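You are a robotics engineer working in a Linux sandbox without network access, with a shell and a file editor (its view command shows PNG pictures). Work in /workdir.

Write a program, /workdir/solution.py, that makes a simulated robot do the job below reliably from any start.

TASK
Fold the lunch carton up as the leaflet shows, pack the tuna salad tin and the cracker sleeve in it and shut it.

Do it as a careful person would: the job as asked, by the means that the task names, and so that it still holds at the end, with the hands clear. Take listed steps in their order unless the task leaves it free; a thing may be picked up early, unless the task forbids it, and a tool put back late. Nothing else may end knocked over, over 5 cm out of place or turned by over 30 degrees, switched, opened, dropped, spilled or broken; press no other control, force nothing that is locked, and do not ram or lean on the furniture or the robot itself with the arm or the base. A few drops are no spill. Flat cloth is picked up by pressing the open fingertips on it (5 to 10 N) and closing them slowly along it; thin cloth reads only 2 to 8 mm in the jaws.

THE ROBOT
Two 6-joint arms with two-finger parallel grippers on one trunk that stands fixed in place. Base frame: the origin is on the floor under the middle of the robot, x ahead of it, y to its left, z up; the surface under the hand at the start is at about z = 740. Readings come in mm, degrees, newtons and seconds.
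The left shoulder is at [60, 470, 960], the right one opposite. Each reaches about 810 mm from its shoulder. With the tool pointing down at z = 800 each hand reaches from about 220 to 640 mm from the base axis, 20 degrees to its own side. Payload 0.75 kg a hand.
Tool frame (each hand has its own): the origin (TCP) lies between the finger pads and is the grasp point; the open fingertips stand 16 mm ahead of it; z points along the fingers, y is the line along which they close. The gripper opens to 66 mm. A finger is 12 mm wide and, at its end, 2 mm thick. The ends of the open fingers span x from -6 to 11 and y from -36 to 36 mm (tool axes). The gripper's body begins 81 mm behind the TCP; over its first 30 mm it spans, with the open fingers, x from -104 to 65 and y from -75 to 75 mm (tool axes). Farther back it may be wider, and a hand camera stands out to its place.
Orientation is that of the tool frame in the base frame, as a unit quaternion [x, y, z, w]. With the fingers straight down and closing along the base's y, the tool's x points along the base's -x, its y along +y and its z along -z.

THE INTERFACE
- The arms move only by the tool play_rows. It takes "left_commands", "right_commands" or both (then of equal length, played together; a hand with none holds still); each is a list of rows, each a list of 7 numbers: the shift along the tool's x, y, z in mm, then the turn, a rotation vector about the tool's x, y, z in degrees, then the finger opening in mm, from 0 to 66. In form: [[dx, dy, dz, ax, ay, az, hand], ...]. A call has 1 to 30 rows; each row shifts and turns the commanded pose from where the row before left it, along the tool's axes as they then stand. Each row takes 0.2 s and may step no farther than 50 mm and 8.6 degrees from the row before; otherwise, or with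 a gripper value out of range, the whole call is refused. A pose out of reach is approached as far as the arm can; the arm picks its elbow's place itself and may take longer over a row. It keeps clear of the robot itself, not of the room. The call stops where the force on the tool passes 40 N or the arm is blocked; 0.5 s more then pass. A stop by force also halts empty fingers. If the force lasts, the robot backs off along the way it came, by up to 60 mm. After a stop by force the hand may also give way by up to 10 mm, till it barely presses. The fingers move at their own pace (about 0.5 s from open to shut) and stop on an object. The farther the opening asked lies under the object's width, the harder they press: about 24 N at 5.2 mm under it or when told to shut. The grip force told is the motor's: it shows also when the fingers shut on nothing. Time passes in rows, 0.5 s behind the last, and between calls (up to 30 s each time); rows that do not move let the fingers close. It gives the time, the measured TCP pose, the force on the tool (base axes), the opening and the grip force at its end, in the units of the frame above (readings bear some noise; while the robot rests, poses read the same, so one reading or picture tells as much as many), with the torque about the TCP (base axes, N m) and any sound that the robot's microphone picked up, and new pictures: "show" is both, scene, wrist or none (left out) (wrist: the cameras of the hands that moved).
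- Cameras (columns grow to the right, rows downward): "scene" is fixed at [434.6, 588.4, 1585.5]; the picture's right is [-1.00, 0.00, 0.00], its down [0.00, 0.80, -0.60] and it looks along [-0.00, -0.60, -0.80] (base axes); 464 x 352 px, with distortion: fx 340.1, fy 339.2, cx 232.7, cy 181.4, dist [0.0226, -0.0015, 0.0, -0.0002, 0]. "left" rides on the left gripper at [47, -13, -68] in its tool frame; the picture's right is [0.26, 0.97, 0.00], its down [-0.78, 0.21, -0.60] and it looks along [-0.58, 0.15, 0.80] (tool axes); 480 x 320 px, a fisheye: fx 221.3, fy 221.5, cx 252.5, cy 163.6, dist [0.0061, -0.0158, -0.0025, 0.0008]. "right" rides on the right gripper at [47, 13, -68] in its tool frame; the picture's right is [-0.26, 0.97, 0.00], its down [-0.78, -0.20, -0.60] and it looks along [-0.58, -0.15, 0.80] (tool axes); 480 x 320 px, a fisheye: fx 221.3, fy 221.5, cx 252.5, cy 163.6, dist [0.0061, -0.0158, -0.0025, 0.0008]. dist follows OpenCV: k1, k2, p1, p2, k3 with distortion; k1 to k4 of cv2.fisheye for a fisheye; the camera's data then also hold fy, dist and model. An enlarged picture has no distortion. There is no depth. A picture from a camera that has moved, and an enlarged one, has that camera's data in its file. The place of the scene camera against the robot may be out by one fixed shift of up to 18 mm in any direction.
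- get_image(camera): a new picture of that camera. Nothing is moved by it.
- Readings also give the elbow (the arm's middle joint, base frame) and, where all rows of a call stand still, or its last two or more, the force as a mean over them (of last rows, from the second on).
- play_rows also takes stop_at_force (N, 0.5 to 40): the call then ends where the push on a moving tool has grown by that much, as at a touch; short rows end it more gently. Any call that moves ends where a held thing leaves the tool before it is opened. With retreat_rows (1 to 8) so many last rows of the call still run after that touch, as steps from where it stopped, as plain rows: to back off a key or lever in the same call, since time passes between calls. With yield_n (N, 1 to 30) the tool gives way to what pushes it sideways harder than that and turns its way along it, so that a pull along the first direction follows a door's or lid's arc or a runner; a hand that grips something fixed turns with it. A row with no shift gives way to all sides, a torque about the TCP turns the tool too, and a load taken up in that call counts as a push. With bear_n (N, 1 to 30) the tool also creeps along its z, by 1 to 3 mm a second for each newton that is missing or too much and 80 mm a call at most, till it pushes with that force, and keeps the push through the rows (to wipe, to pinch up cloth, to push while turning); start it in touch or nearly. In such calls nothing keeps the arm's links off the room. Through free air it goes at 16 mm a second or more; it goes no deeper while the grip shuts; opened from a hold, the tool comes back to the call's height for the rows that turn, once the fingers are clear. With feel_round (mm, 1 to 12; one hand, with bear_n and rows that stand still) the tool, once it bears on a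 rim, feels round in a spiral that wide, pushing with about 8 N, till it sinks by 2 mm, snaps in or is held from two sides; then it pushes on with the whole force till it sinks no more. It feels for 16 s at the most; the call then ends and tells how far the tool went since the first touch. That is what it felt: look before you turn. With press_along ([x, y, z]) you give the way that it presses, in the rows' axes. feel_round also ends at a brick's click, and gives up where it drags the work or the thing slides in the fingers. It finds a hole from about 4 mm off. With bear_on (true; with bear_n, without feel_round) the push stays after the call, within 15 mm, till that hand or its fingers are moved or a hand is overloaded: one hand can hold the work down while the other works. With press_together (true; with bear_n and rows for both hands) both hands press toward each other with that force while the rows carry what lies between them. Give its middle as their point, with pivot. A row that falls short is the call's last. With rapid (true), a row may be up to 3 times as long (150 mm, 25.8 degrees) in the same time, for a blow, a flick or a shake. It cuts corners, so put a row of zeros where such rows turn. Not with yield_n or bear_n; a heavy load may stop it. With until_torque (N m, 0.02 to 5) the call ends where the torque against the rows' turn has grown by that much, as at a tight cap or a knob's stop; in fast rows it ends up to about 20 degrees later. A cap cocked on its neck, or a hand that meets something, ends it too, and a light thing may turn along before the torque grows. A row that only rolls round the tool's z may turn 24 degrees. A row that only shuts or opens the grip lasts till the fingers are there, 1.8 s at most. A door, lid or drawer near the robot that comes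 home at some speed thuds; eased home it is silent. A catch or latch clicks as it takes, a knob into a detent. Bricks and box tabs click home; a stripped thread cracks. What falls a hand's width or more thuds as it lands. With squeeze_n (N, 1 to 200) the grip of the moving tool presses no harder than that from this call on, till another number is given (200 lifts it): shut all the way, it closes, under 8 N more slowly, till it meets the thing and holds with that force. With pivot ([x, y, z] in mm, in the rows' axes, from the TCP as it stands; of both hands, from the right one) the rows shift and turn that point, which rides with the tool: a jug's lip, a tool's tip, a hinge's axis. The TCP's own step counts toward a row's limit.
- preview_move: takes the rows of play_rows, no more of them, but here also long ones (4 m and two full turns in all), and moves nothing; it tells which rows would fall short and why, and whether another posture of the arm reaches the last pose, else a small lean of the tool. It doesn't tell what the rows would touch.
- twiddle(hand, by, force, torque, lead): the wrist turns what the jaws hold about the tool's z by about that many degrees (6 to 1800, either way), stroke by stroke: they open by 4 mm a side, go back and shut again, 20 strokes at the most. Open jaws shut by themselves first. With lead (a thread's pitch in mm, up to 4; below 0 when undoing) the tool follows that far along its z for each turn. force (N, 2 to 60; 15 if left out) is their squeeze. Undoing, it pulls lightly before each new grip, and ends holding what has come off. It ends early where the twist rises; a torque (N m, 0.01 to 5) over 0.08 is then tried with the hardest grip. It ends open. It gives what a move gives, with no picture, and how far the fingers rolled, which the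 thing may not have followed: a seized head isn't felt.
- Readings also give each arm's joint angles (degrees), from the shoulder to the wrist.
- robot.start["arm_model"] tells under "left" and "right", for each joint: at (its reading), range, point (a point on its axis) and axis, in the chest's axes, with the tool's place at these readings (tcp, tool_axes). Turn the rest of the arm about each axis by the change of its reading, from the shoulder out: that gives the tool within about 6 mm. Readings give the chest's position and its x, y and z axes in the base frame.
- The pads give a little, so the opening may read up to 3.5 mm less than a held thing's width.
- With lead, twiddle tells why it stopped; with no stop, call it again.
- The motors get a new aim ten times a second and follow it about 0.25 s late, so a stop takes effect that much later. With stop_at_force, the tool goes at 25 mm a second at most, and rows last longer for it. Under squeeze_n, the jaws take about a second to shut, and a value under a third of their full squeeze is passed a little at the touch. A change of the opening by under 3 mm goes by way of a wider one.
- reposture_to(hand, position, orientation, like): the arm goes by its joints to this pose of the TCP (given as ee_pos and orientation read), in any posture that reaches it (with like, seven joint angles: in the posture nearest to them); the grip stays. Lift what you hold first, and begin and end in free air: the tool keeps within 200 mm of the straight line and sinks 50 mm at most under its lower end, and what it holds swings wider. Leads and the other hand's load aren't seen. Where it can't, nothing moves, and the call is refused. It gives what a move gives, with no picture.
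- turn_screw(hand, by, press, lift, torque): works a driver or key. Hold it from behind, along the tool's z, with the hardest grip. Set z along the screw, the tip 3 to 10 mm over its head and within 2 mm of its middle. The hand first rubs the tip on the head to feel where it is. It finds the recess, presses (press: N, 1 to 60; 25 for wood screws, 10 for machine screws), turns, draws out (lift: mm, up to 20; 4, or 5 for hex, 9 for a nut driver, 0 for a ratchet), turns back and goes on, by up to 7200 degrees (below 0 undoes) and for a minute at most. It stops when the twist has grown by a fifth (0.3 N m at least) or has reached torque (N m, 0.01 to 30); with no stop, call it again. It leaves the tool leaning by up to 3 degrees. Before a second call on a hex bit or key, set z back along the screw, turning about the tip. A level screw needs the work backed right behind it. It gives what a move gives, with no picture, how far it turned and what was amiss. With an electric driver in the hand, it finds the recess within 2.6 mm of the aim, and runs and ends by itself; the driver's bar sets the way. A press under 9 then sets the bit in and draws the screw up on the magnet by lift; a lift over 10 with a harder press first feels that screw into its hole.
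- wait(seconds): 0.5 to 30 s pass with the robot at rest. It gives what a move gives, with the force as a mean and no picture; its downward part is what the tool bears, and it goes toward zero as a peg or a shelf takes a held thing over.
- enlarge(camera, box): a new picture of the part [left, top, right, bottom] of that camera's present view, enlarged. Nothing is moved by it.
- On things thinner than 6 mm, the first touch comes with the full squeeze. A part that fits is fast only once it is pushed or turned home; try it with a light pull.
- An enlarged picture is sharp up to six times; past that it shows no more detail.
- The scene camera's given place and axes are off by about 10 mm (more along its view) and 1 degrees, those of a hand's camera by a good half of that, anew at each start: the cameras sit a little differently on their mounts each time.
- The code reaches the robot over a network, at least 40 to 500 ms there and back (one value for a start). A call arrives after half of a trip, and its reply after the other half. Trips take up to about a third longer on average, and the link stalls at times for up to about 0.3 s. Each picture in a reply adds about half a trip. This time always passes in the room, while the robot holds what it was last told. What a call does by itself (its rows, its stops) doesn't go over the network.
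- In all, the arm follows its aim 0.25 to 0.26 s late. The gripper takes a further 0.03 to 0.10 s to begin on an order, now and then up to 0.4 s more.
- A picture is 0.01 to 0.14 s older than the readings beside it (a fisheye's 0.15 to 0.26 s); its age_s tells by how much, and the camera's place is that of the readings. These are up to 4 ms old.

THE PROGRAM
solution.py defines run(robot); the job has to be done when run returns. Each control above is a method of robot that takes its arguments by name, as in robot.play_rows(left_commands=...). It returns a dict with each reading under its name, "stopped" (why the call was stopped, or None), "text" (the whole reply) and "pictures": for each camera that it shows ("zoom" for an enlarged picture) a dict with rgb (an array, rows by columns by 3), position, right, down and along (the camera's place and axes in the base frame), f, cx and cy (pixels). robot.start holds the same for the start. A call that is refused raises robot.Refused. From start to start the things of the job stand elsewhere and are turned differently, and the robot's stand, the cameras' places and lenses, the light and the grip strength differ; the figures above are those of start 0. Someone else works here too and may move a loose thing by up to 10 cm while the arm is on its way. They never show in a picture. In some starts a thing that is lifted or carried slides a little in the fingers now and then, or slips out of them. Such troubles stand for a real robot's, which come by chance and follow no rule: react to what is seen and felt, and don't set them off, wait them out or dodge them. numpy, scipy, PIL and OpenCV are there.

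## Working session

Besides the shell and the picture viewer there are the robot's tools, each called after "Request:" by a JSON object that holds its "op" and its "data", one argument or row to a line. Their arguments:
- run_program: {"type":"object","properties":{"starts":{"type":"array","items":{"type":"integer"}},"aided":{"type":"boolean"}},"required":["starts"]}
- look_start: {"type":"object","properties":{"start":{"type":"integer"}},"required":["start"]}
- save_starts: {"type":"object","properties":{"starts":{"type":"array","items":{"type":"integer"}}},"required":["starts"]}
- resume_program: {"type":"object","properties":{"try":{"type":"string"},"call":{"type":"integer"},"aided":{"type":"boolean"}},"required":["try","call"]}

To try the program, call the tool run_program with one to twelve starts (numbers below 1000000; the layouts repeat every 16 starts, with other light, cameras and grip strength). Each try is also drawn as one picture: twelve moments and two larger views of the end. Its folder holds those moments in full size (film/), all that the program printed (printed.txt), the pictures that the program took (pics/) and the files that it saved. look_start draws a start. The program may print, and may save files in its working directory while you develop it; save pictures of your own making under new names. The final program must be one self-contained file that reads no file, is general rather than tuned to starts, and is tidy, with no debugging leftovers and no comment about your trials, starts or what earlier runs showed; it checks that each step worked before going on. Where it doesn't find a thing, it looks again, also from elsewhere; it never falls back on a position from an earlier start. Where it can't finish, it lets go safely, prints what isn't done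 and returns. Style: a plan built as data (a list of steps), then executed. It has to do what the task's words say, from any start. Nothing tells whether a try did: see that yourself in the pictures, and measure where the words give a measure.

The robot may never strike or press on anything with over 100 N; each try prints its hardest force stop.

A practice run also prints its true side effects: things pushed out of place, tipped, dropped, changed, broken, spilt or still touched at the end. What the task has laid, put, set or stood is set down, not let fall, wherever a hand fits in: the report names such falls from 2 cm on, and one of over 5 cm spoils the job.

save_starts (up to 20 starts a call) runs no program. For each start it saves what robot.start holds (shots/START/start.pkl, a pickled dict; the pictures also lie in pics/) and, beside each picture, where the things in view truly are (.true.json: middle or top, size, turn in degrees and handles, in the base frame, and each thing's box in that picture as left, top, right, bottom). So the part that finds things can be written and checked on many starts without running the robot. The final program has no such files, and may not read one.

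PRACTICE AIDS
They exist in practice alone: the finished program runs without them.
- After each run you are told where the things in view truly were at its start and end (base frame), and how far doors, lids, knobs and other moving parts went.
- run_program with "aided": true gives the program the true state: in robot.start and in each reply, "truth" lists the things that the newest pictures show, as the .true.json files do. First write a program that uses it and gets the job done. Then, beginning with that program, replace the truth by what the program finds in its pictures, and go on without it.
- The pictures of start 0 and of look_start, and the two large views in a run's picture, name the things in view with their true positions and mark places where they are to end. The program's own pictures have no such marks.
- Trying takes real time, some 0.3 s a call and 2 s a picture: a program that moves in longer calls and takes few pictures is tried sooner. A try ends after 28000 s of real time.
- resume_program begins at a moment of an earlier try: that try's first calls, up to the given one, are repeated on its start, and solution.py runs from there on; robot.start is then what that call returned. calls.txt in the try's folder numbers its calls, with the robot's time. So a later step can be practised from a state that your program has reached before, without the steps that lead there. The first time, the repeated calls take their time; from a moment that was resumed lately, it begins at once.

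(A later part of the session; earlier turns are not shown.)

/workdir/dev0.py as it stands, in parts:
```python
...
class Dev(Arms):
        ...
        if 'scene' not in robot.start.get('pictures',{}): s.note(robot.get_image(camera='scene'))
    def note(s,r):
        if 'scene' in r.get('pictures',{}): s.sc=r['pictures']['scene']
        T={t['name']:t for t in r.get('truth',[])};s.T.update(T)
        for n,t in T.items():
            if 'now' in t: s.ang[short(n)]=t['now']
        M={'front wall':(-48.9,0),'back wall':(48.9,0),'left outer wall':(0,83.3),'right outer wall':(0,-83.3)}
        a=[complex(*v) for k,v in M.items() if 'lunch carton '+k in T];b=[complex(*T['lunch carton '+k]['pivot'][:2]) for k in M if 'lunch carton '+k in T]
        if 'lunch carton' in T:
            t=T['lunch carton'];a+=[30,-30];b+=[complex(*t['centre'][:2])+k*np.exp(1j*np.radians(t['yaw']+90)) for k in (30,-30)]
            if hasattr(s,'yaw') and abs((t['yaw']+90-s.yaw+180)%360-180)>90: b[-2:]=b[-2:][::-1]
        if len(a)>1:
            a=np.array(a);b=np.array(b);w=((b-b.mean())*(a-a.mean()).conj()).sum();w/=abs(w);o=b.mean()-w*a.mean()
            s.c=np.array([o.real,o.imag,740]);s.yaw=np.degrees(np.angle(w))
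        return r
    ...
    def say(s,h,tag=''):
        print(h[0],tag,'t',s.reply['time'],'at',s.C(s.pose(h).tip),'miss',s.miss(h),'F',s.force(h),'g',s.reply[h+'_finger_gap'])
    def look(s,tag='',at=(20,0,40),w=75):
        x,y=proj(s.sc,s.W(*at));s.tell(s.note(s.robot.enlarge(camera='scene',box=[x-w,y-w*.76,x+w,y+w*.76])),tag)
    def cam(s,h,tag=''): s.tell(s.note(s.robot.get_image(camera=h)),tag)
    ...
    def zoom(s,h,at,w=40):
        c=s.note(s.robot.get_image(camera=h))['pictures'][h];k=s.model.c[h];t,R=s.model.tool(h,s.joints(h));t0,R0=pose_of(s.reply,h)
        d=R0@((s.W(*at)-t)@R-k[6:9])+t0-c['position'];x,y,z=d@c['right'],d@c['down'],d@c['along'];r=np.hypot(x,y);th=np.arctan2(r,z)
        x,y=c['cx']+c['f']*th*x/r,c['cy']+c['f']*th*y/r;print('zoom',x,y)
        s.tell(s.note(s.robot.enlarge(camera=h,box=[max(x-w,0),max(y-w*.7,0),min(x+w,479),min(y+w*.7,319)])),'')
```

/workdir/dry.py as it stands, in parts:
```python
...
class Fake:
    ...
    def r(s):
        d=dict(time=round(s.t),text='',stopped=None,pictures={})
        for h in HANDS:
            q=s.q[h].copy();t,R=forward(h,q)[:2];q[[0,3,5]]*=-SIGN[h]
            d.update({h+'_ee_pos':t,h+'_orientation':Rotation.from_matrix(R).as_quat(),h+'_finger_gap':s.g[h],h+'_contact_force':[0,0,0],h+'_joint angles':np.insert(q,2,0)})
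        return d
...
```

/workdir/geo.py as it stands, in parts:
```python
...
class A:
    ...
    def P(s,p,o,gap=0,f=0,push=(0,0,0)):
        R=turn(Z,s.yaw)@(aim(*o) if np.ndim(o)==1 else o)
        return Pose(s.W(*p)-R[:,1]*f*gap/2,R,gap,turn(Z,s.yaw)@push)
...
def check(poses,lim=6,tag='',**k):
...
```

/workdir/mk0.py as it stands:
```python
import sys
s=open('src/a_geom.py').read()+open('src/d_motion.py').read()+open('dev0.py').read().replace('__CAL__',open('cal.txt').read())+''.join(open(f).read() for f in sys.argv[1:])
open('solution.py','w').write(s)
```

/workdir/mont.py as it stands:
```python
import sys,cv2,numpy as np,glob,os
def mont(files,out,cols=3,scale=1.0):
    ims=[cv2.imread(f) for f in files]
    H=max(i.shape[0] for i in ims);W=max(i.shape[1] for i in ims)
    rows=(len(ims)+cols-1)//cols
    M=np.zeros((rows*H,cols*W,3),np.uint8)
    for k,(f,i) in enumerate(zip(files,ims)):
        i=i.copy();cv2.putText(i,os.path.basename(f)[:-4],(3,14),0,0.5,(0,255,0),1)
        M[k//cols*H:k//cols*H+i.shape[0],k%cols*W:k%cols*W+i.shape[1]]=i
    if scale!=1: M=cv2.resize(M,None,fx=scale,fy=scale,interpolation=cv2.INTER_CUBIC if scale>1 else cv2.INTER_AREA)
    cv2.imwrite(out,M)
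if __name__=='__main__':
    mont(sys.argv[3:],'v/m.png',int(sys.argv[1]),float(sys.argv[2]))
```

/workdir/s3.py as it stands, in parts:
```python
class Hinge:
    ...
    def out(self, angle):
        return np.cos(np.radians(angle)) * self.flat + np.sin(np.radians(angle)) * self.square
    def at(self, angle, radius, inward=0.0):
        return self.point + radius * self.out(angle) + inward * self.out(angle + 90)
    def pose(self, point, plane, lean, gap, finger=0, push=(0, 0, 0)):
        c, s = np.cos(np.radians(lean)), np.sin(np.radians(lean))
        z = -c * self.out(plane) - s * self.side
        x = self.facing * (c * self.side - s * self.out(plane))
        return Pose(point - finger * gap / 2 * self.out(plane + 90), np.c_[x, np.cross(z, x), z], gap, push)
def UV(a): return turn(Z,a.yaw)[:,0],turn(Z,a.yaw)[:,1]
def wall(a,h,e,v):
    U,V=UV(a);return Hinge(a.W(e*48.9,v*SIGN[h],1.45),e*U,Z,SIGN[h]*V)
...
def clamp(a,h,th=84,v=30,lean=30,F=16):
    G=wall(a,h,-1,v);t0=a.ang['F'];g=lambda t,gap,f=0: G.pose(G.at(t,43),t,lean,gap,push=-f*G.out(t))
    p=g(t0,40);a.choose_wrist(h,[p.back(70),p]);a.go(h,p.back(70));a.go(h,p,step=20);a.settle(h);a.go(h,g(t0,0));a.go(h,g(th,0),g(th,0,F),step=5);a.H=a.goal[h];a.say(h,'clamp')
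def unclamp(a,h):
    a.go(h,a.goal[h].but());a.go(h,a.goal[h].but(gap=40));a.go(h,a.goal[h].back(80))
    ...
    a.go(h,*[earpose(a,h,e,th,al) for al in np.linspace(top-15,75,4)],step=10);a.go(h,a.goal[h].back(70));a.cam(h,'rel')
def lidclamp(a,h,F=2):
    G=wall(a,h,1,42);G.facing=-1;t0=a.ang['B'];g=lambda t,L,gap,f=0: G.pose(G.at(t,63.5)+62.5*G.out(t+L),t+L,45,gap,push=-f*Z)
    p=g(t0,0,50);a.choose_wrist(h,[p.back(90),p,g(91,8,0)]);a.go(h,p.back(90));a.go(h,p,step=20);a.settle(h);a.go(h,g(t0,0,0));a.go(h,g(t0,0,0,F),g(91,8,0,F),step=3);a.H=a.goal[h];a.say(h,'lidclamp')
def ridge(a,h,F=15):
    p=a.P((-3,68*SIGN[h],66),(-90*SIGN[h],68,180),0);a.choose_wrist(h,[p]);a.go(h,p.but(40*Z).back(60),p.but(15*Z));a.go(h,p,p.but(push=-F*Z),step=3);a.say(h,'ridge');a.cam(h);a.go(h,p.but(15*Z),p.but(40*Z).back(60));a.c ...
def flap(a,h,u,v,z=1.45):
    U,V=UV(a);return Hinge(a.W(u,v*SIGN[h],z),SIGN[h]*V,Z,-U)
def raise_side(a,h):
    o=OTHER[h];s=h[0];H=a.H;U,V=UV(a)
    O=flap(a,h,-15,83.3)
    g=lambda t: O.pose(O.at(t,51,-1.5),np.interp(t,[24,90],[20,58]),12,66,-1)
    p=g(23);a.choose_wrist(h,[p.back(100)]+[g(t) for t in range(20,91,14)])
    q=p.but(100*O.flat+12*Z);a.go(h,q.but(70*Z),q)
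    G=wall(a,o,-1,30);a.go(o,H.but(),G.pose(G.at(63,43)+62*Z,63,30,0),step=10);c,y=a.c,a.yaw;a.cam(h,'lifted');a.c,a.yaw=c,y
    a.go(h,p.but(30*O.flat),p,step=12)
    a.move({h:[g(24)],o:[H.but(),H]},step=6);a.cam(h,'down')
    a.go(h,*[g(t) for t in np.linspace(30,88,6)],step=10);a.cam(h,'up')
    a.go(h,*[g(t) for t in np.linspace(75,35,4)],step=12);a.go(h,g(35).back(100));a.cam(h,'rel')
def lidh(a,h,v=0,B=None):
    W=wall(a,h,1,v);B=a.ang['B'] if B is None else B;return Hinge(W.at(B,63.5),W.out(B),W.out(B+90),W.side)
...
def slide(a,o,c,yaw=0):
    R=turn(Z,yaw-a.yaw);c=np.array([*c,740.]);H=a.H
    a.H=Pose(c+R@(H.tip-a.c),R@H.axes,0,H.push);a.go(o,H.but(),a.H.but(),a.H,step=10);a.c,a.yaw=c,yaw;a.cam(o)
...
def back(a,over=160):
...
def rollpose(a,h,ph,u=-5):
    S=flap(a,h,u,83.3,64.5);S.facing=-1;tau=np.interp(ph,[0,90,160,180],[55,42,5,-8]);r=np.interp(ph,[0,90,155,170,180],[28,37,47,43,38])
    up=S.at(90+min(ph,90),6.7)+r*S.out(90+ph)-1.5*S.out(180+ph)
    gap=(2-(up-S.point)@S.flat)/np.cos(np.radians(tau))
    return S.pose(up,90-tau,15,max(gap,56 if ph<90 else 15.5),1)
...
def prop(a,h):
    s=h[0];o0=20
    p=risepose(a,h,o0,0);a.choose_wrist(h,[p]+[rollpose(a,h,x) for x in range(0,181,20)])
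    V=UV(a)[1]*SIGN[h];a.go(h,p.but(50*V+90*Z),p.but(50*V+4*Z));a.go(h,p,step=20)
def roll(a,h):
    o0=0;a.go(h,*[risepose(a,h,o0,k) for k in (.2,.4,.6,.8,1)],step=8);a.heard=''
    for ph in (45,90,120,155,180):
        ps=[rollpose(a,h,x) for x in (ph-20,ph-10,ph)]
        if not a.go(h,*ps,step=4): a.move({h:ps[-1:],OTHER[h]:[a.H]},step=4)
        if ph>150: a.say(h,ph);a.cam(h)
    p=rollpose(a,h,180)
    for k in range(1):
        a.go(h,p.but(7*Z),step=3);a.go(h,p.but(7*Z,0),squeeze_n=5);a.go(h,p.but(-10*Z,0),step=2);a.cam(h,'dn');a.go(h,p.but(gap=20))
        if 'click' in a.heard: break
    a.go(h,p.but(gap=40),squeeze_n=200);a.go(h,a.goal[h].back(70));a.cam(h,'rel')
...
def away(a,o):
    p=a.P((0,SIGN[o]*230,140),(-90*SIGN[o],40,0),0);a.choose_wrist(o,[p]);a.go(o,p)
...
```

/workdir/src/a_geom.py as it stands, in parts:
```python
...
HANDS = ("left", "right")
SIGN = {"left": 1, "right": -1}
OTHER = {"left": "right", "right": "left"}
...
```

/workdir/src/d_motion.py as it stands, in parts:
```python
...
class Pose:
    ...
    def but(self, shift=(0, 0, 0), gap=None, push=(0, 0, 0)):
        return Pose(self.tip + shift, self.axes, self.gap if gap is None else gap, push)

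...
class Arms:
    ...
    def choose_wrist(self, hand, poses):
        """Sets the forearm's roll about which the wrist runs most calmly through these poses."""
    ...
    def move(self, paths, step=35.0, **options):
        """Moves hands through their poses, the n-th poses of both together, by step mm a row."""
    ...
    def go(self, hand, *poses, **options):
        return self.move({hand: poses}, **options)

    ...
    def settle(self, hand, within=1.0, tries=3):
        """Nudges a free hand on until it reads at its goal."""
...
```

```bash
cd /workdir && python3 - <<'E'
s=open('s3.py').read()
a=s.index('def raise_side');b=s.index('def lidh')
s=s[:a]+'''def raise_side(a,h):
    o=OTHER[h];s=h[0];H=a.H;U,V=UV(a)
    O=flap(a,h,-15,83.3)
    g=lambda t: O.pose(O.at(t,51,-1.5),np.interp(t,[31,90],[25,58]),12,66,-1)
    p=O.pose(O.at(0,44,55),8,12,66,-1);a.choose_wrist(h,[p.back(100),p]+[g(t) for t in range(31,91,14)])
    q=p.but(105*O.flat+8*Z);a.go(h,q.but(70*Z),q)
    G=wall(a,o,-1,30);a.go(o,H.but(),G.pose(G.at(63,43)+92*Z,63,30,0),step=10);c,y=a.c,a.yaw;a.cam(h,'lifted');a.c,a.yaw=c,y
    a.go(h,p.but(30*O.flat),p,step=12)
    a.move({h:[g(31)],o:[G.pose(G.at(63,43)+45*Z,63,30,0),H.but(),H]},step=6);a.cam(h,'down')
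    a.go(h,*[g(t) for t in np.linspace(40,88,5)],step=10);a.cam(h,'up')
    a.go(h,*[g(t) for t in np.linspace(75,35,4)],step=12);a.go(h,g(35).back(100));a.cam(h,'rel')
'''+s[b:]
a=s.index('def lidclamp');b=s.index('def ridge')
s=s[:a]+'''def lidpose(a,h,t,L,gap=0,f=2):
    G=wall(a,h,1,42);G.facing=-1;return G.pose(G.at(t,63.5)+62.5*G.out(t+L),t+L,45,gap,push=-f*Z)
def lidclamp(a,h):
    t0=a.ang['B'];g=lambda *k: lidpose(a,h,*k)
    p=g(t0,0,50,0);a.choose_wrist(h,[p.back(90),p,g(91,8)]);a.go(h,p.back(90));a.go(h,p,step=20);a.settle(h);a.go(h,g(t0,0,0,0));a.go(h,g(t0,0),g(85,3),step=3);a.H=a.goal[h];a.H2=g(91,8);a.say(h,'lidclamp')
'''+s[b:]
s=s.replace('''        ps=[rollpose(a,h,x) for x in (ph-20,ph-10,ph)]
''','''        ps=[rollpose(a,h,x) for x in (ph-20,ph-10,ph)]
        if ph==90 and getattr(a,'H2',0): a.H=a.H2;a.H2=0;a.go(OTHER[h],a.H,step=3);a.cam(h,'sq')
''').replace("for ph in (45,90,120,155,180)","for ph in (30,65,90,120,155,180)")
open('s3.py','w').write(s)
E
cat > e.py <<'E'
def run(robot):
    a=Dev(robot);a.ang.update(F=87,B=84);a.look()
    clamp(a,'right',88);ridge(a,'left');away(a,'left');unclamp(a,'right');away(a,'right');a.look()
    h='right';o='left'
    clamp(a,o,88);slide(a,o,(405,30),-8);raise_side(a,h);prop(a,h);roll(a,h);ridge(a,h);away(a,h);unclamp(a,o);away(a,o);a.look()
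E
python3 mk0.py s3.py e.py && python3 dry.py 395,-2,6; tail -5 runs/054_start0/printed.txt | cut -c1-200; sed -n 205,214p runs/054_start0/calls.txt | cut -c1-150
```

```text
ridge 385 left err 0.1 0/84/-52 -106/53/-33 -115/51/-28
away 476 left err 0.0 -106/53/-33 -56/42/105
raise_side 393 right err 0.4 50/55/-109 126/70/-76 128/79/-88
raise_side 396 left err 1.9 -22/9/72 -42/2/93 -42/32/87 -42/32/87
raise_side 397 right err 2.1 145/48/-82 138/26/-71 82/7/-14
raise_side 398 right err 0.9 30/12/38 127/17/-60 144/44/-81
prop 460 right err 0.6 134/47/-79 -57/-40/-72 -42/-52/-92
roll 466 right err 3.8 -38/-11/-73 -6/-1/-105 1/7/-113 -6/14/-106
ridge 385 right err 0.1 -17/72/-104 113/49/33 122/47/29
away 476 right err 0.0 113/49/33 59/38/-99
ok 82.60000000000063
  LOOK dn [393.3  -1. ] 5.8 0 B=84 F=88 L=5 lbe=90 lfe=90 liw=107 low=90 lwt=73 rbe=68
  LOOK dn [394.9  -2. ] 6.0 0 B=84 F=88 L=5 lbe=90 lfe=90 liw=106 low=90 lwt=75 rbe=69
  LOOK dn [395.1  -2. ] 5.7 0 B=84 F=88 L=5 lbe=90 lfe=90 liw=106 low=90 lwt=74 rbe=69
  LOOK rel [395.   -1.8] 6.3 0 B=84 F=87 L=5 lbe=89 lfe=89 liw=105 low=90 lwt=74 rbe=69
  LOOK  [395.   -1.8] 6.2 0 lbe=89 lfe=89 liw=105 low=90 lwt=74 rbe=69 rfe=96 row=24
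205 390.7 s play_rows
206 390.8 s get_image
207 394.9 s play_rows
208 395.7 s play_rows
209 396.6 s play_rows
210 397.9 s play_rows
211 403.8 s play_rows
212 403.9 s enlarge
```

Request:
{"op": "resume_program", "data": {
  "try": "054_start0",
  "call": 211,
  "aided": true
}}

```text
start 0: the program ran to its end; ended at 532 s after 73 calls; force stops 0; side effects: none; picture: runs/059_start0/film.png
truly, at the start (base frame, mm): lunch carton middle [382.0, -1.0, 741.0], turned -92.0 degrees; tuna salad tin middle [433.0, 342.0, 749.0], turned -69.0 degrees; lunch carton inside top [386.0, -1.0, 743.0], turned -92.0 degrees; cracker sleeve middle [360.0, -313.0, 749.0], turned -81.0 degrees; lunch carton left front ear middle [306.0, 102.0, 741.0], turned to -0.0 degrees (shut 90.0, open 0.0); lunch carton left outer wall middle [386.0, 114.0, 741.0], turned to -0.0 degrees (shut 90.0, open 0.0); lunch carton left wall top middle [387.0, 148.0, 741.0], turned to -0.0 degrees (shut 90.0, open 0.0); lunch carton left inner wall middle [388.0, 182.0, 741.0], turned to -0.0 degrees (shut 90.0, open 0.0); lunch carton right wall top middle [377.0, -151.0, 741.0], turned to -0.0 degrees (shut 90.0, open 0.0); lunch carton right front ear middle [300.0, -100.0, 741.0], turned to -0.0 degrees (shut 90.0, open 0.0); lunch carton right inner wall middle [376.0, -185.0, 741.0], turned to -0.0 degrees (shut 90.0, open 0.0); lunch carton right outer wall middle [378.0, -116.0, 741.0], turned to -0.0 degrees (shut 90.0, open 0.0); lunch carton front wall middle [302.0, 1.0, 741.0], turned to 0.0 degrees (shut 90.0, open 0.0); lunch carton left back ear middle [464.0, 97.0, 741.0], turned to 0.0 degrees (shut 90.0, open 0.0); lunch carton right back ear middle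 [458.0, -105.0, 741.0], turned to 0.0 degrees (shut 90.0, open 0.0); lunch carton back wall middle [463.0, -4.0, 741.0], turned to -0.0 degrees (shut 90.0, open 0.0)
truly, at the end (base frame, mm): lunch carton middle [403.0, 29.0, 741.0], turned -98.0 degrees; tuna salad tin middle [433.0, 342.0, 749.0], turned -69.0 degrees; lunch carton inside top [407.0, 29.0, 743.0], turned -98.0 degrees; cracker sleeve middle [365.0, -236.0, 749.0], turned -81.0 degrees; lunch carton left lid wing middle [476.0, 115.0, 851.0], turned to 0.1 degrees (shut 90.0, open 0.0); lunch carton right lid wing middle [451.0, -73.0, 851.0], turned to 0.6 degrees (shut 90.0, open 0.0); lunch carton left wall top middle [414.0, 109.0, 805.0], turned to 90.4 degrees (shut 90.0, open 0.0); lunch carton right wall top middle [392.0, -50.0, 805.0], turned to 76.8 degrees (shut 90.0, open 0.0); lunch carton left outer wall middle [414.0, 112.0, 773.0], turned to 89.5 degrees (shut 90.0, open 0.0); lunch carton right outer wall middle [392.0, -54.0, 773.0], turned to 89.6 degrees (shut 90.0, open 0.0); lunch carton left inner wall middle [413.0, 105.0, 774.0], turned to 89.0 degrees (shut 90.0, open 0.0); lunch carton left front ear middle [384.0, 112.0, 773.0], turned to 89.4 degrees (shut 90.0, open 0.0); lunch carton right inner wall middle [393.0, -47.0, 775.0], turned to 102.4 degrees (shut 90.0, open 0.0); lunch carton right front ear middle [363.0, -46.0, 773.0], turned to 89.4 degrees (shut 90.0, open 0.0); lunch carton right back ear middle [423.0, -55.0, 774.0], turned to 89.4 degrees (shut 90.0, open 0.0); lunch carton lid middle [464.0, 21.0, 851.0], turned to 0.3 degrees (shut 90.0, open 0.0)
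truly, parts that move: lunch carton left front ear turns from 90 (shut) to 0 (open) degrees: -0 at the start, -0 to 90 on the way, 89.4 at the end; lunch carton left outer wall turns from 90 (shut) to 0 (open) degrees: -0 at the start, -0 to 90.3 on the way, 89.5 at the end; lunch carton left wall top turns from 90 (shut) to 0 (open) degrees: -0 at the start, -0 to 91.2 on the way, 90.4 at the end; lunch carton left inner wall turns from 90 (shut) to 0 (open) degrees: -0 at the start, -0 to 105.7 on the way, 89 at the end; lunch carton right wall top turns from 90 (shut) to 0 (open) degrees: -0 at the start, -0 to 91.8 on the way, 76.8 at the end; lunch carton right front ear turns from 90 (shut) to 0 (open) degrees: -0 at the start, -0 to 96.1 on the way, 89.4 at the end; lunch carton right inner wall turns from 90 (shut) to 0 (open) degrees: -0 at the start, -0 to 110 on the way, 102.4 at the end; lunch carton right outer wall turns from 90 (shut) to 0 (open) degrees: -0 at the start, -0 to 90.4 on the way, 89.6 at the end
  LOOK  [395.   -1.8] 6.2 0 lbe=89 lfe=89 liw=105 low=90 lwt=74 rbe=69 rfe=96 row=24
r clamp t 414.3 at [-51.8 -29.4  41.8] miss [-1.4  0.5 -2.6] F [-1.6 -0.7 14.3] g 2.4
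  TEXT ['heard: click']
l ridge t 422.9 at [-1.  66.7 68. ] miss [ 2.1 -1.1  2. ] F [-0.2  1.3 16.6] g 0.0
  LOOK  [392.3  -0.2] 6.6 0 B=84 F=89 lbe=90 lfe=90 liw=88 low=90 lwt=91 rbe=69 rfe=96 row=26
  LOOK  [392.3  -0.2] 6.6 0 B=84 F=90 lbe=89 lfe=89 liw=88 low=90 lwt=91 rbe=69 rfe=96 row=26
  LOOK  [393.   -0.2] 6.9 0 lbe=89 lfe=89 liw=88 low=90 lwt=91 rbe=69 rfe=96 row=26
l clamp t 444.6 at [-50.3  31.1  44.1] miss [-0.   1.1 -0.3] F [ 3.9 -5.2  9.2] g 2.4
  LOOK  [403.   33.3] -7.5 2 B=84 F=90 lbe=89 lfe=89 liw=88 low=90 lwt=91 rbe=69 rfe=96
  LOOK lifted [398.9  34.3] -6.6 26 B=84 F=90 lbe=89 lfe=89 liw=88 low=90 lwt=91 rfe=96
  LOOK down [406.7  28.8] -7.2 1 F=90 lbe=89 lfe=89 liw=89 low=90 lwt=91 rbe=88 rfe=96 row=81
  LOOK up [406.7  28.8] -7.2 0 F=89 lbe=89 lfe=89 liw=89 low=90 lwt=91 rbe=90 rfe=96 riw=11 row=90 rwt=56
  LOOK rel [406.9  28.7] -7.2 0 B=83 F=89 lbe=89 lfe=89 liw=89 low=90 lwt=91 rfe=96 rwt=27
r 155 t 499.3 at [ -1.6 -67.7  23.8] miss [3.7 2.2 3.3] F [-3.1 -4.   3. ] g 30.4
  LOOK  [407.3  28.8] -7.2 0 B=83 F=89 lbe=89 lfe=89 liw=89 low=90 lwt=91 rbe=89 rfe=94 riw=60 row=90 rwt=92
  TEXT ['stopped in row 5 (right hand): the held thing left the tool; the commanded pose is now the measured one']
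r 180 t 502.5 at [ -7.9 -80.1  24.8] miss [-2.5  3.  -2.8] F [-0.3  0.2 -2.6] g 16.2
  LOOK  [404.7  28. ] -8.6 3 B=83 F=89 lbe=89 lfe=89 liw=89 low=90 lwt=91 rbe=89 rfe=89 riw=107 row=90 rwt=70
  LOOK dn [402.8  27. ] -9.7 0 F=86 lbe=89 lfe=89 liw=89 low=90 lwt=90 rbe=90 rfe=90 riw=104 row=90 rwt=77
  LOOK rel [402.   27.8] -9.6 0 F=86 lbe=89 lfe=89 liw=89 low=90 lwt=90 rbe=89 rfe=89 riw=102 row=90 rwt=77
r ridge t 518.6 at [ -0.5 -66.3  73.7] miss [2.7 1.3 7.7] F [-4.1 -3.  35.1] g 0.0
  LOOK  [402.9  29.8] -8.3 0 F=86 lbe=89 lfe=89 liw=89 low=90 lwt=90 rbe=89 rfe=89 riw=102 row=90 rwt=77
  LOOK  [402.8  29.8] -8.2 0 B=83 F=86 lbe=89 lfe=89 liw=89 low=90 lwt=90 rfe=89 riw=102 row=90 rwt=77
  LOOK  [403.   29.2] -7.6 0 lbe=89 lfe=89 liw=89 low=90 lwt=90 rbe=89 rfe=89 riw=102 row=90 rwt=77
```

```bash
cd /workdir && ls runs/059_start0/pics/*.png | tr '\n' ' '; cd runs/059_start0/pics; F=$(ls *_right.png | tail -10); cd /workdir; python3 mont.py 3 1 $(ls runs/059_start0/pics/*_right.png | tail -10 | sed -n '1p;2p;6p;7p;9p') $(ls runs/059_start0/pics/*_left.png | head -1)
```

```text
runs/059_start0/pics/252_scene.png runs/059_start0/pics/253_zoom.png runs/059_start0/pics/263_left.png runs/059_start0/pics/265_left.png runs/059_start0/pics/272_zoom.png runs/059_start0/pics/281_left.png runs/059_start0/pics/285_right.png runs/059_start0/pics/288_right.png runs/059_start0/pics/290_right.png runs/059_start0/pics/293_right.png runs/059_start0/pics/303_right.png runs/059_start0/pics/306_right.png runs/059_start0/pics/310_right.png runs/059_start0/pics/315_right.png runs/059_start0/pics/318_right.png runs/059_start0/pics/320_right.png runs/059_start0/pics/326_zoom.png 
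```

View /workdir/v/m.png

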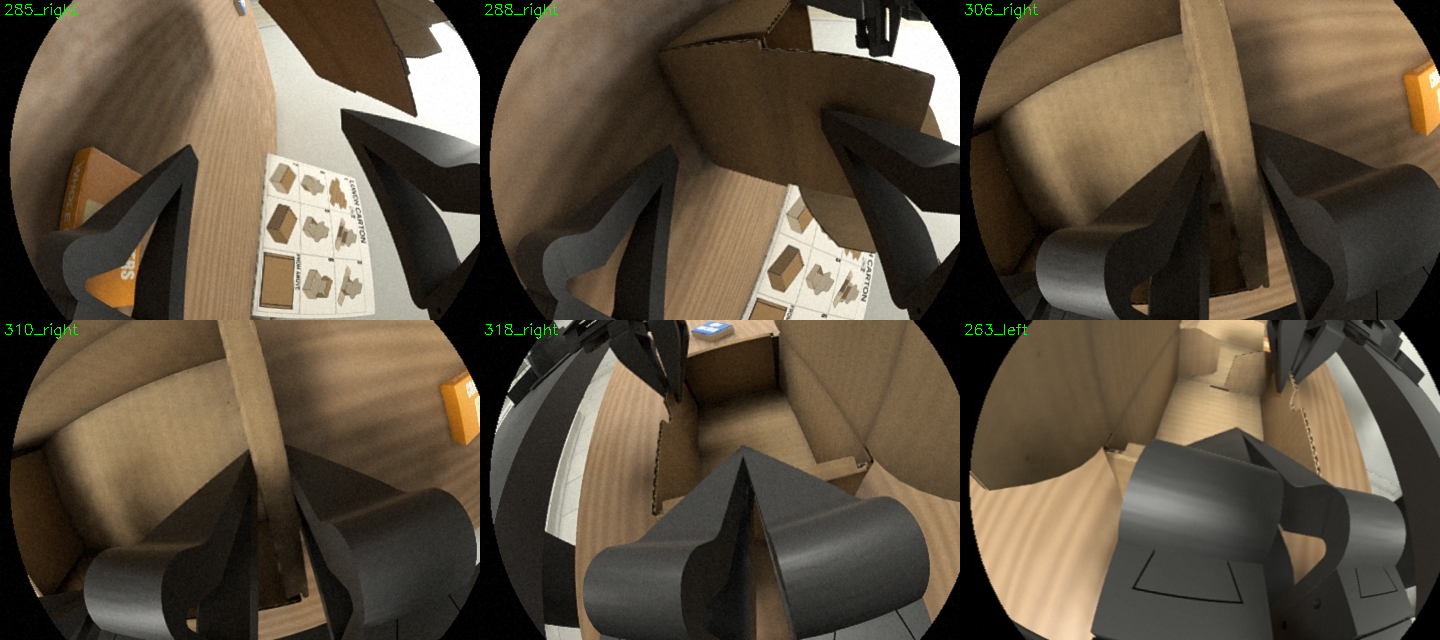

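```bash
cd /workdir && P=runs/059_start0/pics; python3 mont.py 3 1 $P/265_left.png $P/281_left.png $P/320_right.png; ls runs/059_start0/film; sed -n 255,266p runs/059_start0/calls.txt
```

```text
00_398s.png
01_406s.png
02_406s.png
03_431s.png
04_431s.png
05_454s.png
06_454s.png
07_482s.png
08_482s.png
09_508s.png
10_508s.png
11_532s.png
255 483.6 s play_rows
256 487.5 s play_rows
257 489.4 s play_rows
258 491.6 s play_rows
259 493.8 s play_rows
260 496.8 s play_rows
261 499.3 s play_rows
262 499.4 s get_image
263 501.4 s play_rows
264 502.5 s play_rows
265 502.6 s get_image
266 504.0 s play_rows
```

View /workdir/v/m.png

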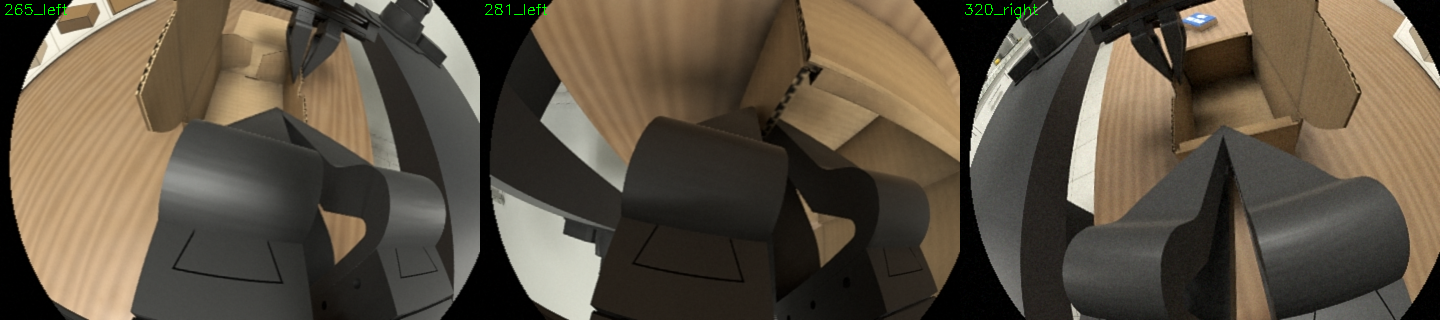

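```bash
cd /workdir && ls runs/059_start0; sed -n 262,290p runs/059_start0/calls.txt | tr '\n' ';'; cat runs/059_start0/pics/310_right.json | head -c 600; cat > e.py <<'E'
def run(robot):
    a=Dev(robot);a.ang.update(F=87,B=84);a.look()
    for h in HANDS:
        s=SIGN[h];p=a.P((-5,-20*s,50),(-90*s,25,180),66);a.choose_wrist(h,[p]);a.go(h,p.but(90*Z-40*X+60*s*Y),p.but(40*Z-20*X));a.zoom(h,(0,-76*s,3),30);a.go(h,p.but(90*Z-40*X+60*s*Y));away(a,h)
E
python3 mk0.py s3.py e.py && python3 dry.py 403,29,-8
cat > g1.py <<'E'
exec(open('geo.py').read());exec(open('s3.py').read())
a.c[0]=400
for o in [(-90,25,180),(-70,40,180),(-60,50,180)]: check({'left':a.P((-20,0,80),o,66)},F=88,B=84)
E
python3 g1.py
```

```text
calls.txt
film
film.png
pics
printed.txt
solution.py
262 499.4 s get_image;263 501.4 s play_rows;264 502.5 s play_rows;265 502.6 s get_image;266 504.0 s play_rows;267 505.2 s play_rows;268 507.7 s play_rows;269 507.8 s get_image;270 508.8 s play_rows;271 509.8 s play_rows;272 510.9 s play_rows;273 511.0 s get_image;274 516.4 s play_rows;275 518.6 s play_rows;276 518.7 s get_image;277 520.3 s play_rows;278 520.4 s get_image;279 526.4 s play_rows;280 527.3 s play_rows;281 528.6 s play_rows;282 529.9 s play_rows;283 531.6 s play_rows;284 531.7 s enlarge;{"position": [403.7, -56.2, 862.5], "right": [-0.4189, -0.9079, 0.0122], "down": [-0.8481, 0.3961, 0.3517], "along": [-0.3242, 0.137, -0.936], "f": 221.3, "cx": 252.5, "cy": 163.6, "fy": 221.5, "dist": [0.0061, -0.0158, -0.0025, 0.0008], "model": "fisheye", "age_s": 0.186}away 476 left err 0.1 -25/48/-114 135/-63/-69
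away 476 right err 0.1 18/43/142 -121/-41/80
ok 18.399999999999967
 L[81, -23, 44, -126]
 L[100, -45, 15, -121]
 L[108, 21, -10, 163]
```

```bash
cd /workdir && cat > e.py <<'E'
def run(robot):
    a=Dev(robot);a.ang.update(F=87,B=84);a.look()
    for h in HANDS:
        s=SIGN[h];p=a.P((-5,-20*s,45),(-90*s,35,180),66);a.choose_wrist(h,[p]);a.go(h,p.back(120),p);a.zoom(h,(0,-76*s,3),30);a.go(h,p.back(120));away(a,h)
E
python3 mk0.py s3.py e.py && python3 dry.py 403,29,-8
cat > g1.py <<'E'
exec(open('geo.py').read());exec(open('s3.py').read())
a.c[0]=400
for o in [(-90,35,180),(-75,40,180),(-90,35,90),(-90,35,-90)]: check({'left':a.P((-10,-20,45),o,60)},F=88,B=84,low=90,lwt=90,liw=90)
E
python3 g1.py
```

```text
away 476 right err 0.1 34/35/123 -121/-41/80
ok 20.19999999999996
 L[83, -42, 34, -107], tip+/F 4, f+/F 0, rail/L 0, rail/T 1, rail/llw 0
 L[92, -53, 19, -109], tip+/F 3, f+/F 0
 L[83, -42, 34, 163], cam/L 5
 L[82, -41, 35, -17], hous/L 0, hous/T 0, hous/llw 0
```

```bash
cd /workdir && sed -i 's/a.P((-5,-20\*s,45),(-90\*s,35,180),66)/a.P((-15,-25*s,50),(-80*s,35,90*s),66)/' e.py
python3 mk0.py s3.py e.py && python3 dry.py 403,29,-8
cat > g1.py <<'E'
exec(open('geo.py').read());exec(open('s3.py').read())
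a.c[0]=400
for h,s in SIGN.items():
  for d in (0,50,100): check({h:a.P((-15,-25*s,50),(-80*s,35,90*s),66).back(d)},F=88,B=84,low=90,lwt=90,liw=90,row=90,rwt=90,riw=90)
E
python3 g1.py
```

```text
run 487 left err 0.1 0/84/-52 141/-42/-17 135/-33/-14
ok 18.399999999999967
 L[86, -37, 26, 148], f-/F 0
 L[93, -36, 29, 149]
 L[98, -34, 32, 148]
 R[86, 37, 26, -148], f+/F 0
 R[93, 36, 29, -149]
 R[98, 34, 32, -148]
```

```bash
cd /workdir && sed -i 's/a.P((-15,-25\*s,50),(-80\*s,35,90\*s),66)/a.P((-18,-25*s,55),(-90*s,35,90*s),66)/' e.py g1.py
python3 mk0.py s3.py e.py && python3 dry.py 403,29,-8; python3 g1.py
```

```text
run 487 left err 0.0 0/84/-52 142/-52/-9 136/-41/-6
run 487 right err 0.0 0/84/52 -148/-39/37 -146/-32/38
ok 18.399999999999967
 L[83, -41, 34, 161], f-/F 4
 L[89, -39, 37, 161]
 L[93, -38, 41, 160]
 R[83, 41, 34, -161], f+/F 4
 R[89, 39, 37, -161]
 R[93, 38, 41, -160]
```

Request:
{"op": "resume_program", "data": {
  "try": "059_start0",
  "call": 283,
  "aided": true
}}

```text
start 0: the program ran to its end; ended at 556 s after 15 calls; force stops 0; side effects: none; picture: runs/060_start0/film.png
truly, at the start (base frame, mm): lunch carton middle [382.0, -1.0, 741.0], turned -92.0 degrees; tuna salad tin middle [433.0, 342.0, 749.0], turned -69.0 degrees; lunch carton inside top [386.0, -1.0, 743.0], turned -92.0 degrees; cracker sleeve middle [360.0, -313.0, 749.0], turned -81.0 degrees; lunch carton left front ear middle [306.0, 102.0, 741.0], turned to -0.0 degrees (shut 90.0, open 0.0); lunch carton left outer wall middle [386.0, 114.0, 741.0], turned to -0.0 degrees (shut 90.0, open 0.0); lunch carton left wall top middle [387.0, 148.0, 741.0], turned to -0.0 degrees (shut 90.0, open 0.0); lunch carton left inner wall middle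 [388.0, 182.0, 741.0], turned to -0.0 degrees (shut 90.0, open 0.0); lunch carton right wall top middle [377.0, -151.0, 741.0], turned to -0.0 degrees (shut 90.0, open 0.0); lunch carton right front ear middle [300.0, -100.0, 741.0], turned to -0.0 degrees (shut 90.0, open 0.0); lunch carton right inner wall middle [376.0, -185.0, 741.0], turned to -0.0 degrees (shut 90.0, open 0.0); lunch carton right outer wall middle [378.0, -116.0, 741.0], turned to -0.0 degrees (shut 90.0, open 0.0); lunch carton front wall middle [302.0, 1.0, 741.0], turned to 0.0 degrees (shut 90.0, open 0.0); lunch carton left back ear middle [464.0, 97.0, 741.0], turned to 0.0 degrees (shut 90.0, open 0.0); lunch carton right back ear middle [458.0, -105.0, 741.0], turned to 0.0 degrees (shut 90.0, open 0.0); lunch carton back wall middle [463.0, -4.0, 741.0], turned to -0.0 degrees (shut 90.0, open 0.0)
truly, at the end (base frame, mm): lunch carton middle [403.0, 29.0, 741.0], turned -98.0 degrees; tuna salad tin middle [433.0, 342.0, 749.0], turned -69.0 degrees; lunch carton inside top [407.0, 29.0, 743.0], turned -98.0 degrees; cracker sleeve middle [365.0, -236.0, 749.0], turned -81.0 degrees; lunch carton right lid wing middle [451.0, -73.0, 851.0], turned to 0.6 degrees (shut 90.0, open 0.0); lunch carton left lid wing middle [476.0, 115.0, 851.0], turned to 0.1 degrees (shut 90.0, open 0.0); lunch carton right wall top middle [392.0, -50.0, 805.0], turned to 76.8 degrees (shut 90.0, open 0.0); lunch carton left wall top middle [414.0, 109.0, 805.0], turned to 90.4 degrees (shut 90.0, open 0.0); lunch carton left outer wall middle [414.0, 112.0, 773.0], turned to 89.5 degrees (shut 90.0, open 0.0); lunch carton right outer wall middle [392.0, -54.0, 773.0], turned to 89.6 degrees (shut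 90.0, open 0.0); lunch carton right inner wall middle [393.0, -47.0, 775.0], turned to 102.4 degrees (shut 90.0, open 0.0); lunch carton right back ear middle [423.0, -55.0, 774.0], turned to 89.4 degrees (shut 90.0, open 0.0); lunch carton left front ear middle [384.0, 112.0, 773.0], turned to 89.4 degrees (shut 90.0, open 0.0); lunch carton left inner wall middle [413.0, 105.0, 774.0], turned to 89.0 degrees (shut 90.0, open 0.0); lunch carton right front ear middle [363.0, -46.0, 773.0], turned to 89.4 degrees (shut 90.0, open 0.0); lunch carton tuck flap middle [472.0, 20.0, 926.0], turned to 0.2 degrees (shut 90.0, open 0.0)
truly, parts that move: lunch carton left front ear turns from 90 (shut) to 0 (open) degrees: -0 at the start, -0 to 90 on the way, 89.4 at the end; lunch carton left outer wall turns from 90 (shut) to 0 (open) degrees: -0 at the start, -0 to 90.3 on the way, 89.5 at the end; lunch carton left wall top turns from 90 (shut) to 0 (open) degrees: -0 at the start, -0 to 91.2 on the way, 90.4 at the end; lunch carton left inner wall turns from 90 (shut) to 0 (open) degrees: -0 at the start, -0 to 105.7 on the way, 89 at the end; lunch carton right wall top turns from 90 (shut) to 0 (open) degrees: -0 at the start, -0 to 91.8 on the way, 76.8 at the end; lunch carton right front ear turns from 90 (shut) to 0 (open) degrees: -0 at the start, -0 to 96.1 on the way, 89.4 at the end; lunch carton right inner wall turns from 90 (shut) to 0 (open) degrees: -0 at the start, -0 to 110 on the way, 102.4 at the end; lunch carton right outer wall turns from 90 (shut) to 0 (open) degrees: -0 at the start, -0 to 90.4 on the way, 89.6 at the end
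  LOOK  [403.   29.2] -7.6 0 lbe=89 lfe=89 liw=89 low=90 lwt=90 rbe=89 rfe=89 riw=102 row=90 rwt=77
zoom 281.4625110814989 61.46088973402455
  LOOK  [402.8  29.3] -7.6 0 B=83 F=87 lfe=89 liw=89 low=90 lwt=90 rbe=89 rfe=89 riw=102 row=90 rwt=77
zoom 236.26811964103246 72.57199101809567
  LOOK  [402.8  29.3] -7.6 0 B=83 F=87 lbe=89 lfe=89 liw=89 low=90 lwt=90 rfe=89 riw=102 row=90 rwt=77
```

```bash
cd /workdir && P=runs/060_start0/pics; python3 mont.py 2 1 $(ls $P/*.png | tail -4)
```

```text
(no output)
```

View /workdir/v/m.png

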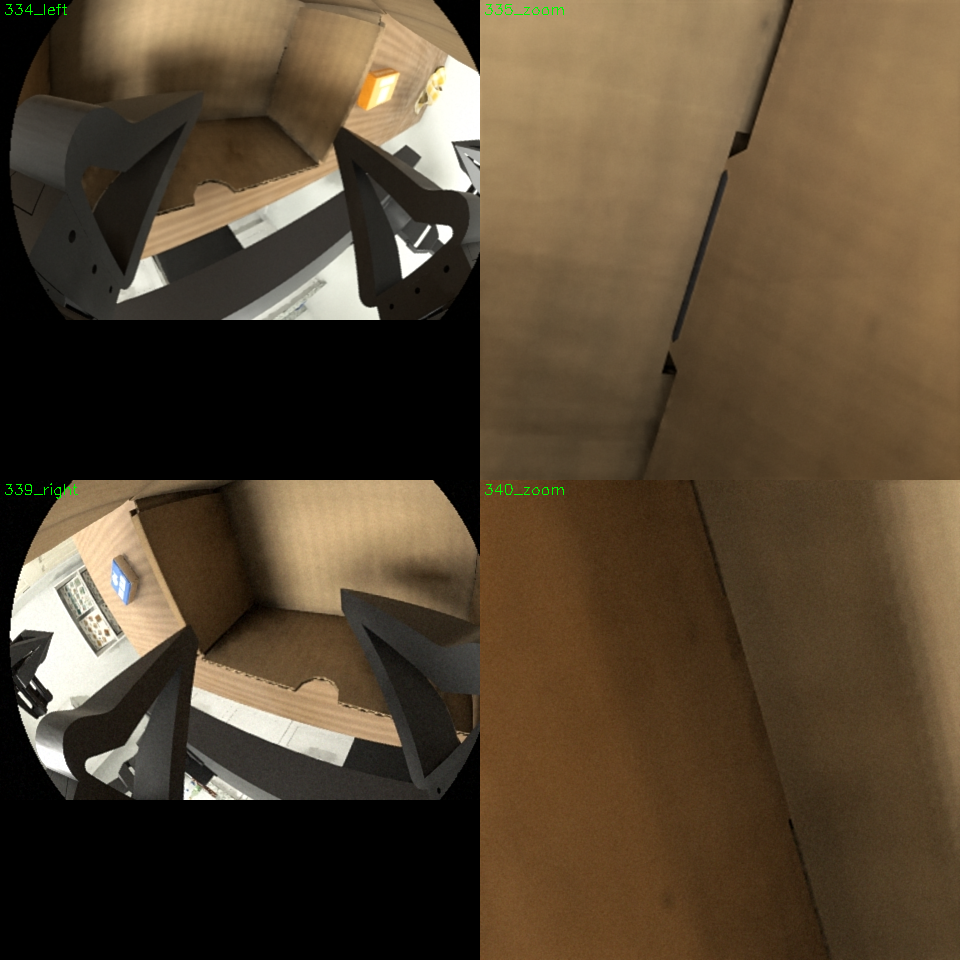

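```bash
cd /workdir && python3 - <<'E'
s=open('dev0.py').read()
s=s.replace("    def note(s,r):\n","    def note(s,r):\n        if 'heard' in r.get('text',''): print('  HEARD in picture',[l for l in r['text'].split('\\n') if 'heard' in l])\n")
open('dev0.py','w').write(s)
E
cat > e.py <<'E'
def run(robot):
    a=Dev(robot);a.ang.update(F=87,B=84);a.look();h='right';S=SIGN[h]
    clamp(a,'left',88)
    p=a.P((-3,70*S,66),(-90*S,60,180),0);a.choose_wrist(h,[p]);a.go(h,p.but(40*Z).back(60),p.but(15*Z));a.settle(h)
    for z in (10,6,3,0,-3,-6): a.go(h,p.but(z*Z),step=2);a.say(h,z)
    a.cam(h)
    V=UV(a)[1]*S
    a.go(h,p.but(-6*Z,push=6*V),step=2);a.say(h,'out');a.cam(h)
    a.go(h,p.but(15*Z),p.but(40*Z).back(60));a.cam(h)
E
python3 mk0.py s3.py e.py && python3 dry.py 403,29,-8
```

```text
run 488 right err 0.3 0/84/52 103/40/46 113/38/39
ok 14.39999999999998
```

Request:
{"op": "resume_program", "data": {
  "try": "059_start0",
  "call": 283,
  "aided": true
}}

```text
start 0: the program ran to its end; ended at 561 s after 26 calls; force stops 0; side effects: lunch carton front is still touched; picture: runs/061_start0/film.png
truly, at the start (base frame, mm): lunch carton middle [382.0, -1.0, 741.0], turned -92.0 degrees; tuna salad tin middle [433.0, 342.0, 749.0], turned -69.0 degrees; lunch carton inside top [386.0, -1.0, 743.0], turned -92.0 degrees; cracker sleeve middle [360.0, -313.0, 749.0], turned -81.0 degrees; lunch carton left front ear middle [306.0, 102.0, 741.0], turned to -0.0 degrees (shut 90.0, open 0.0); lunch carton left outer wall middle [386.0, 114.0, 741.0], turned to -0.0 degrees (shut 90.0, open 0.0); lunch carton left wall top middle [387.0, 148.0, 741.0], turned to -0.0 degrees (shut 90.0, open 0.0); lunch carton left inner wall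 middle [388.0, 182.0, 741.0], turned to -0.0 degrees (shut 90.0, open 0.0); lunch carton right wall top middle [377.0, -151.0, 741.0], turned to -0.0 degrees (shut 90.0, open 0.0); lunch carton right front ear middle [300.0, -100.0, 741.0], turned to -0.0 degrees (shut 90.0, open 0.0); lunch carton right inner wall middle [376.0, -185.0, 741.0], turned to -0.0 degrees (shut 90.0, open 0.0); lunch carton right outer wall middle [378.0, -116.0, 741.0], turned to -0.0 degrees (shut 90.0, open 0.0); lunch carton front wall middle [302.0, 1.0, 741.0], turned to 0.0 degrees (shut 90.0, open 0.0); lunch carton left back ear middle [464.0, 97.0, 741.0], turned to 0.0 degrees (shut 90.0, open 0.0); lunch carton right back ear middle [458.0, -105.0, 741.0], turned to 0.0 degrees (shut 90.0, open 0.0); lunch carton back wall middle [463.0, -4.0, 741.0], turned to -0.0 degrees (shut 90.0, open 0.0)
truly, at the end (base frame, mm): lunch carton middle [402.0, 29.0, 741.0], turned -97.0 degrees; tuna salad tin middle [433.0, 342.0, 749.0], turned -69.0 degrees; lunch carton inside top [406.0, 28.0, 743.0], turned -97.0 degrees; cracker sleeve middle [365.0, -236.0, 749.0], turned -81.0 degrees; lunch carton front wall middle [353.0, 35.0, 773.0], turned to 88.2 degrees (shut 90.0, open 0.0); lunch carton left front ear middle [384.0, 112.0, 772.0], turned to 89.4 degrees (shut 90.0, open 0.0); lunch carton left wall top middle [413.0, 108.0, 805.0], turned to 90.2 degrees (shut 90.0, open 0.0); lunch carton left inner wall middle [412.0, 105.0, 774.0], turned to 89.1 degrees (shut 90.0, open 0.0); lunch carton left outer wall middle [413.0, 112.0, 773.0], turned to 89.5 degrees (shut 90.0, open 0.0); lunch carton right lid wing middle [451.0, -73.0, 851.0], turned to 0.6 degrees (shut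 90.0, open 0.0); lunch carton left back ear middle [443.0, 104.0, 774.0], turned to 89.3 degrees (shut 90.0, open 0.0); lunch carton right wall top middle [392.0, -51.0, 805.0], turned to 88.6 degrees (shut 90.0, open 0.0); lunch carton back wall middle [454.0, 22.0, 773.0], turned to 83.4 degrees (shut 90.0, open 0.0); lunch carton right front ear middle [364.0, -47.0, 772.0], turned to 89.4 degrees (shut 90.0, open 0.0); lunch carton right outer wall middle [391.0, -54.0, 773.0], turned to 89.5 degrees (shut 90.0, open 0.0); lunch carton right inner wall middle [392.0, -47.0, 774.0], turned to 90.7 degrees (shut 90.0, open 0.0)
truly, parts that move: lunch carton left front ear turns from 90 (shut) to 0 (open) degrees: -0 at the start, -0 to 89.4 on the way, 89.4 at the end; lunch carton left outer wall turns from 90 (shut) to 0 (open) degrees: -0 at the start, -0 to 89.5 on the way, 89.5 at the end; lunch carton left wall top turns from 90 (shut) to 0 (open) degrees: -0 at the start, -0 to 90.4 on the way, 90.2 at the end; lunch carton left inner wall turns from 90 (shut) to 0 (open) degrees: -0 at the start, -0 to 89.1 on the way, 89.1 at the end; lunch carton right wall top turns from 90 (shut) to 0 (open) degrees: -0 at the start, -0 to 88.6 on the way, 88.6 at the end; lunch carton right front ear turns from 90 (shut) to 0 (open) degrees: -0 at the start, -0 to 90.5 on the way, 89.4 at the end; lunch carton right inner wall turns from 90 (shut) to 0 (open) degrees: -0 at the start, -0 to 102.4 on the way, 90.7 at the end; lunch carton right outer wall turns from 90 (shut) to 0 (open) degrees: -0 at the start, -0 to 90.4 on the way, 89.5 at the end
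  LOOK  [403.   29.2] -7.6 0 lbe=89 lfe=89 liw=89 low=90 lwt=90 rbe=89 rfe=89 riw=102 row=90 rwt=77
l clamp t 542.2 at [-51.8  30.9  43.5] miss [-1.2  1.1 -0.9] F [-5.9  5.5 16.7] g 2.4
r 10 t 552.6 at [ -3.3 -69.8  76.6] miss [-0.2  0.2  0.6] F [-3.4 -2.7  3.7] g 0.0
r 6 t 553.8 at [ -3.5 -69.9  71.5] miss [-0.5  0.2 -0.5] F [-2.4 -1.6  3.2] g 0.0
r 3 t 554.9 at [ -3.1 -69.6  67.8] miss [-0.1  0.4 -1.2] F [-4.  -3.4  3.6] g 0.0
  TEXT ['heard: click']
r 0 t 556.0 at [ -2.8 -68.7  67.7] miss [0.3 1.2 1.7] F [-2.9 -3.   5.2] g 0.0
r -3 t 557.0 at [ -2.6 -67.9  67.7] miss [0.7 2.  4.7] F [-4.7 -5.9  9. ] g 0.0
r -6 t 558.1 at [ -2.1 -67.7  67. ] miss [1.2 2.1 7. ] F [-5.8 -7.4  9.8] g 0.0
  LOOK  [402.1  28.7] -7.5 0 F=88 lbe=89 lfe=89 liw=89 low=90 lwt=90 rbe=90 rfe=90 riw=92 row=90 rwt=88
r out t 559.2 at [ -1.6 -67.1  66.4] miss [1.  2.2 6.4] F [-4.7 -3.   9.3] g 0.0
  LOOK  [402.1  28.7] -7.5 0 F=88 lbe=89 lfe=89 liw=89 low=90 lwt=90 rbe=90 rfe=90 riw=91 row=90 rwt=88
  LOOK  [402.2  28.7] -7.6 0 B=83 F=88 lbe=89 lfe=89 liw=89 low=90 lwt=90 rfe=89 riw=91 row=90 rwt=89
```

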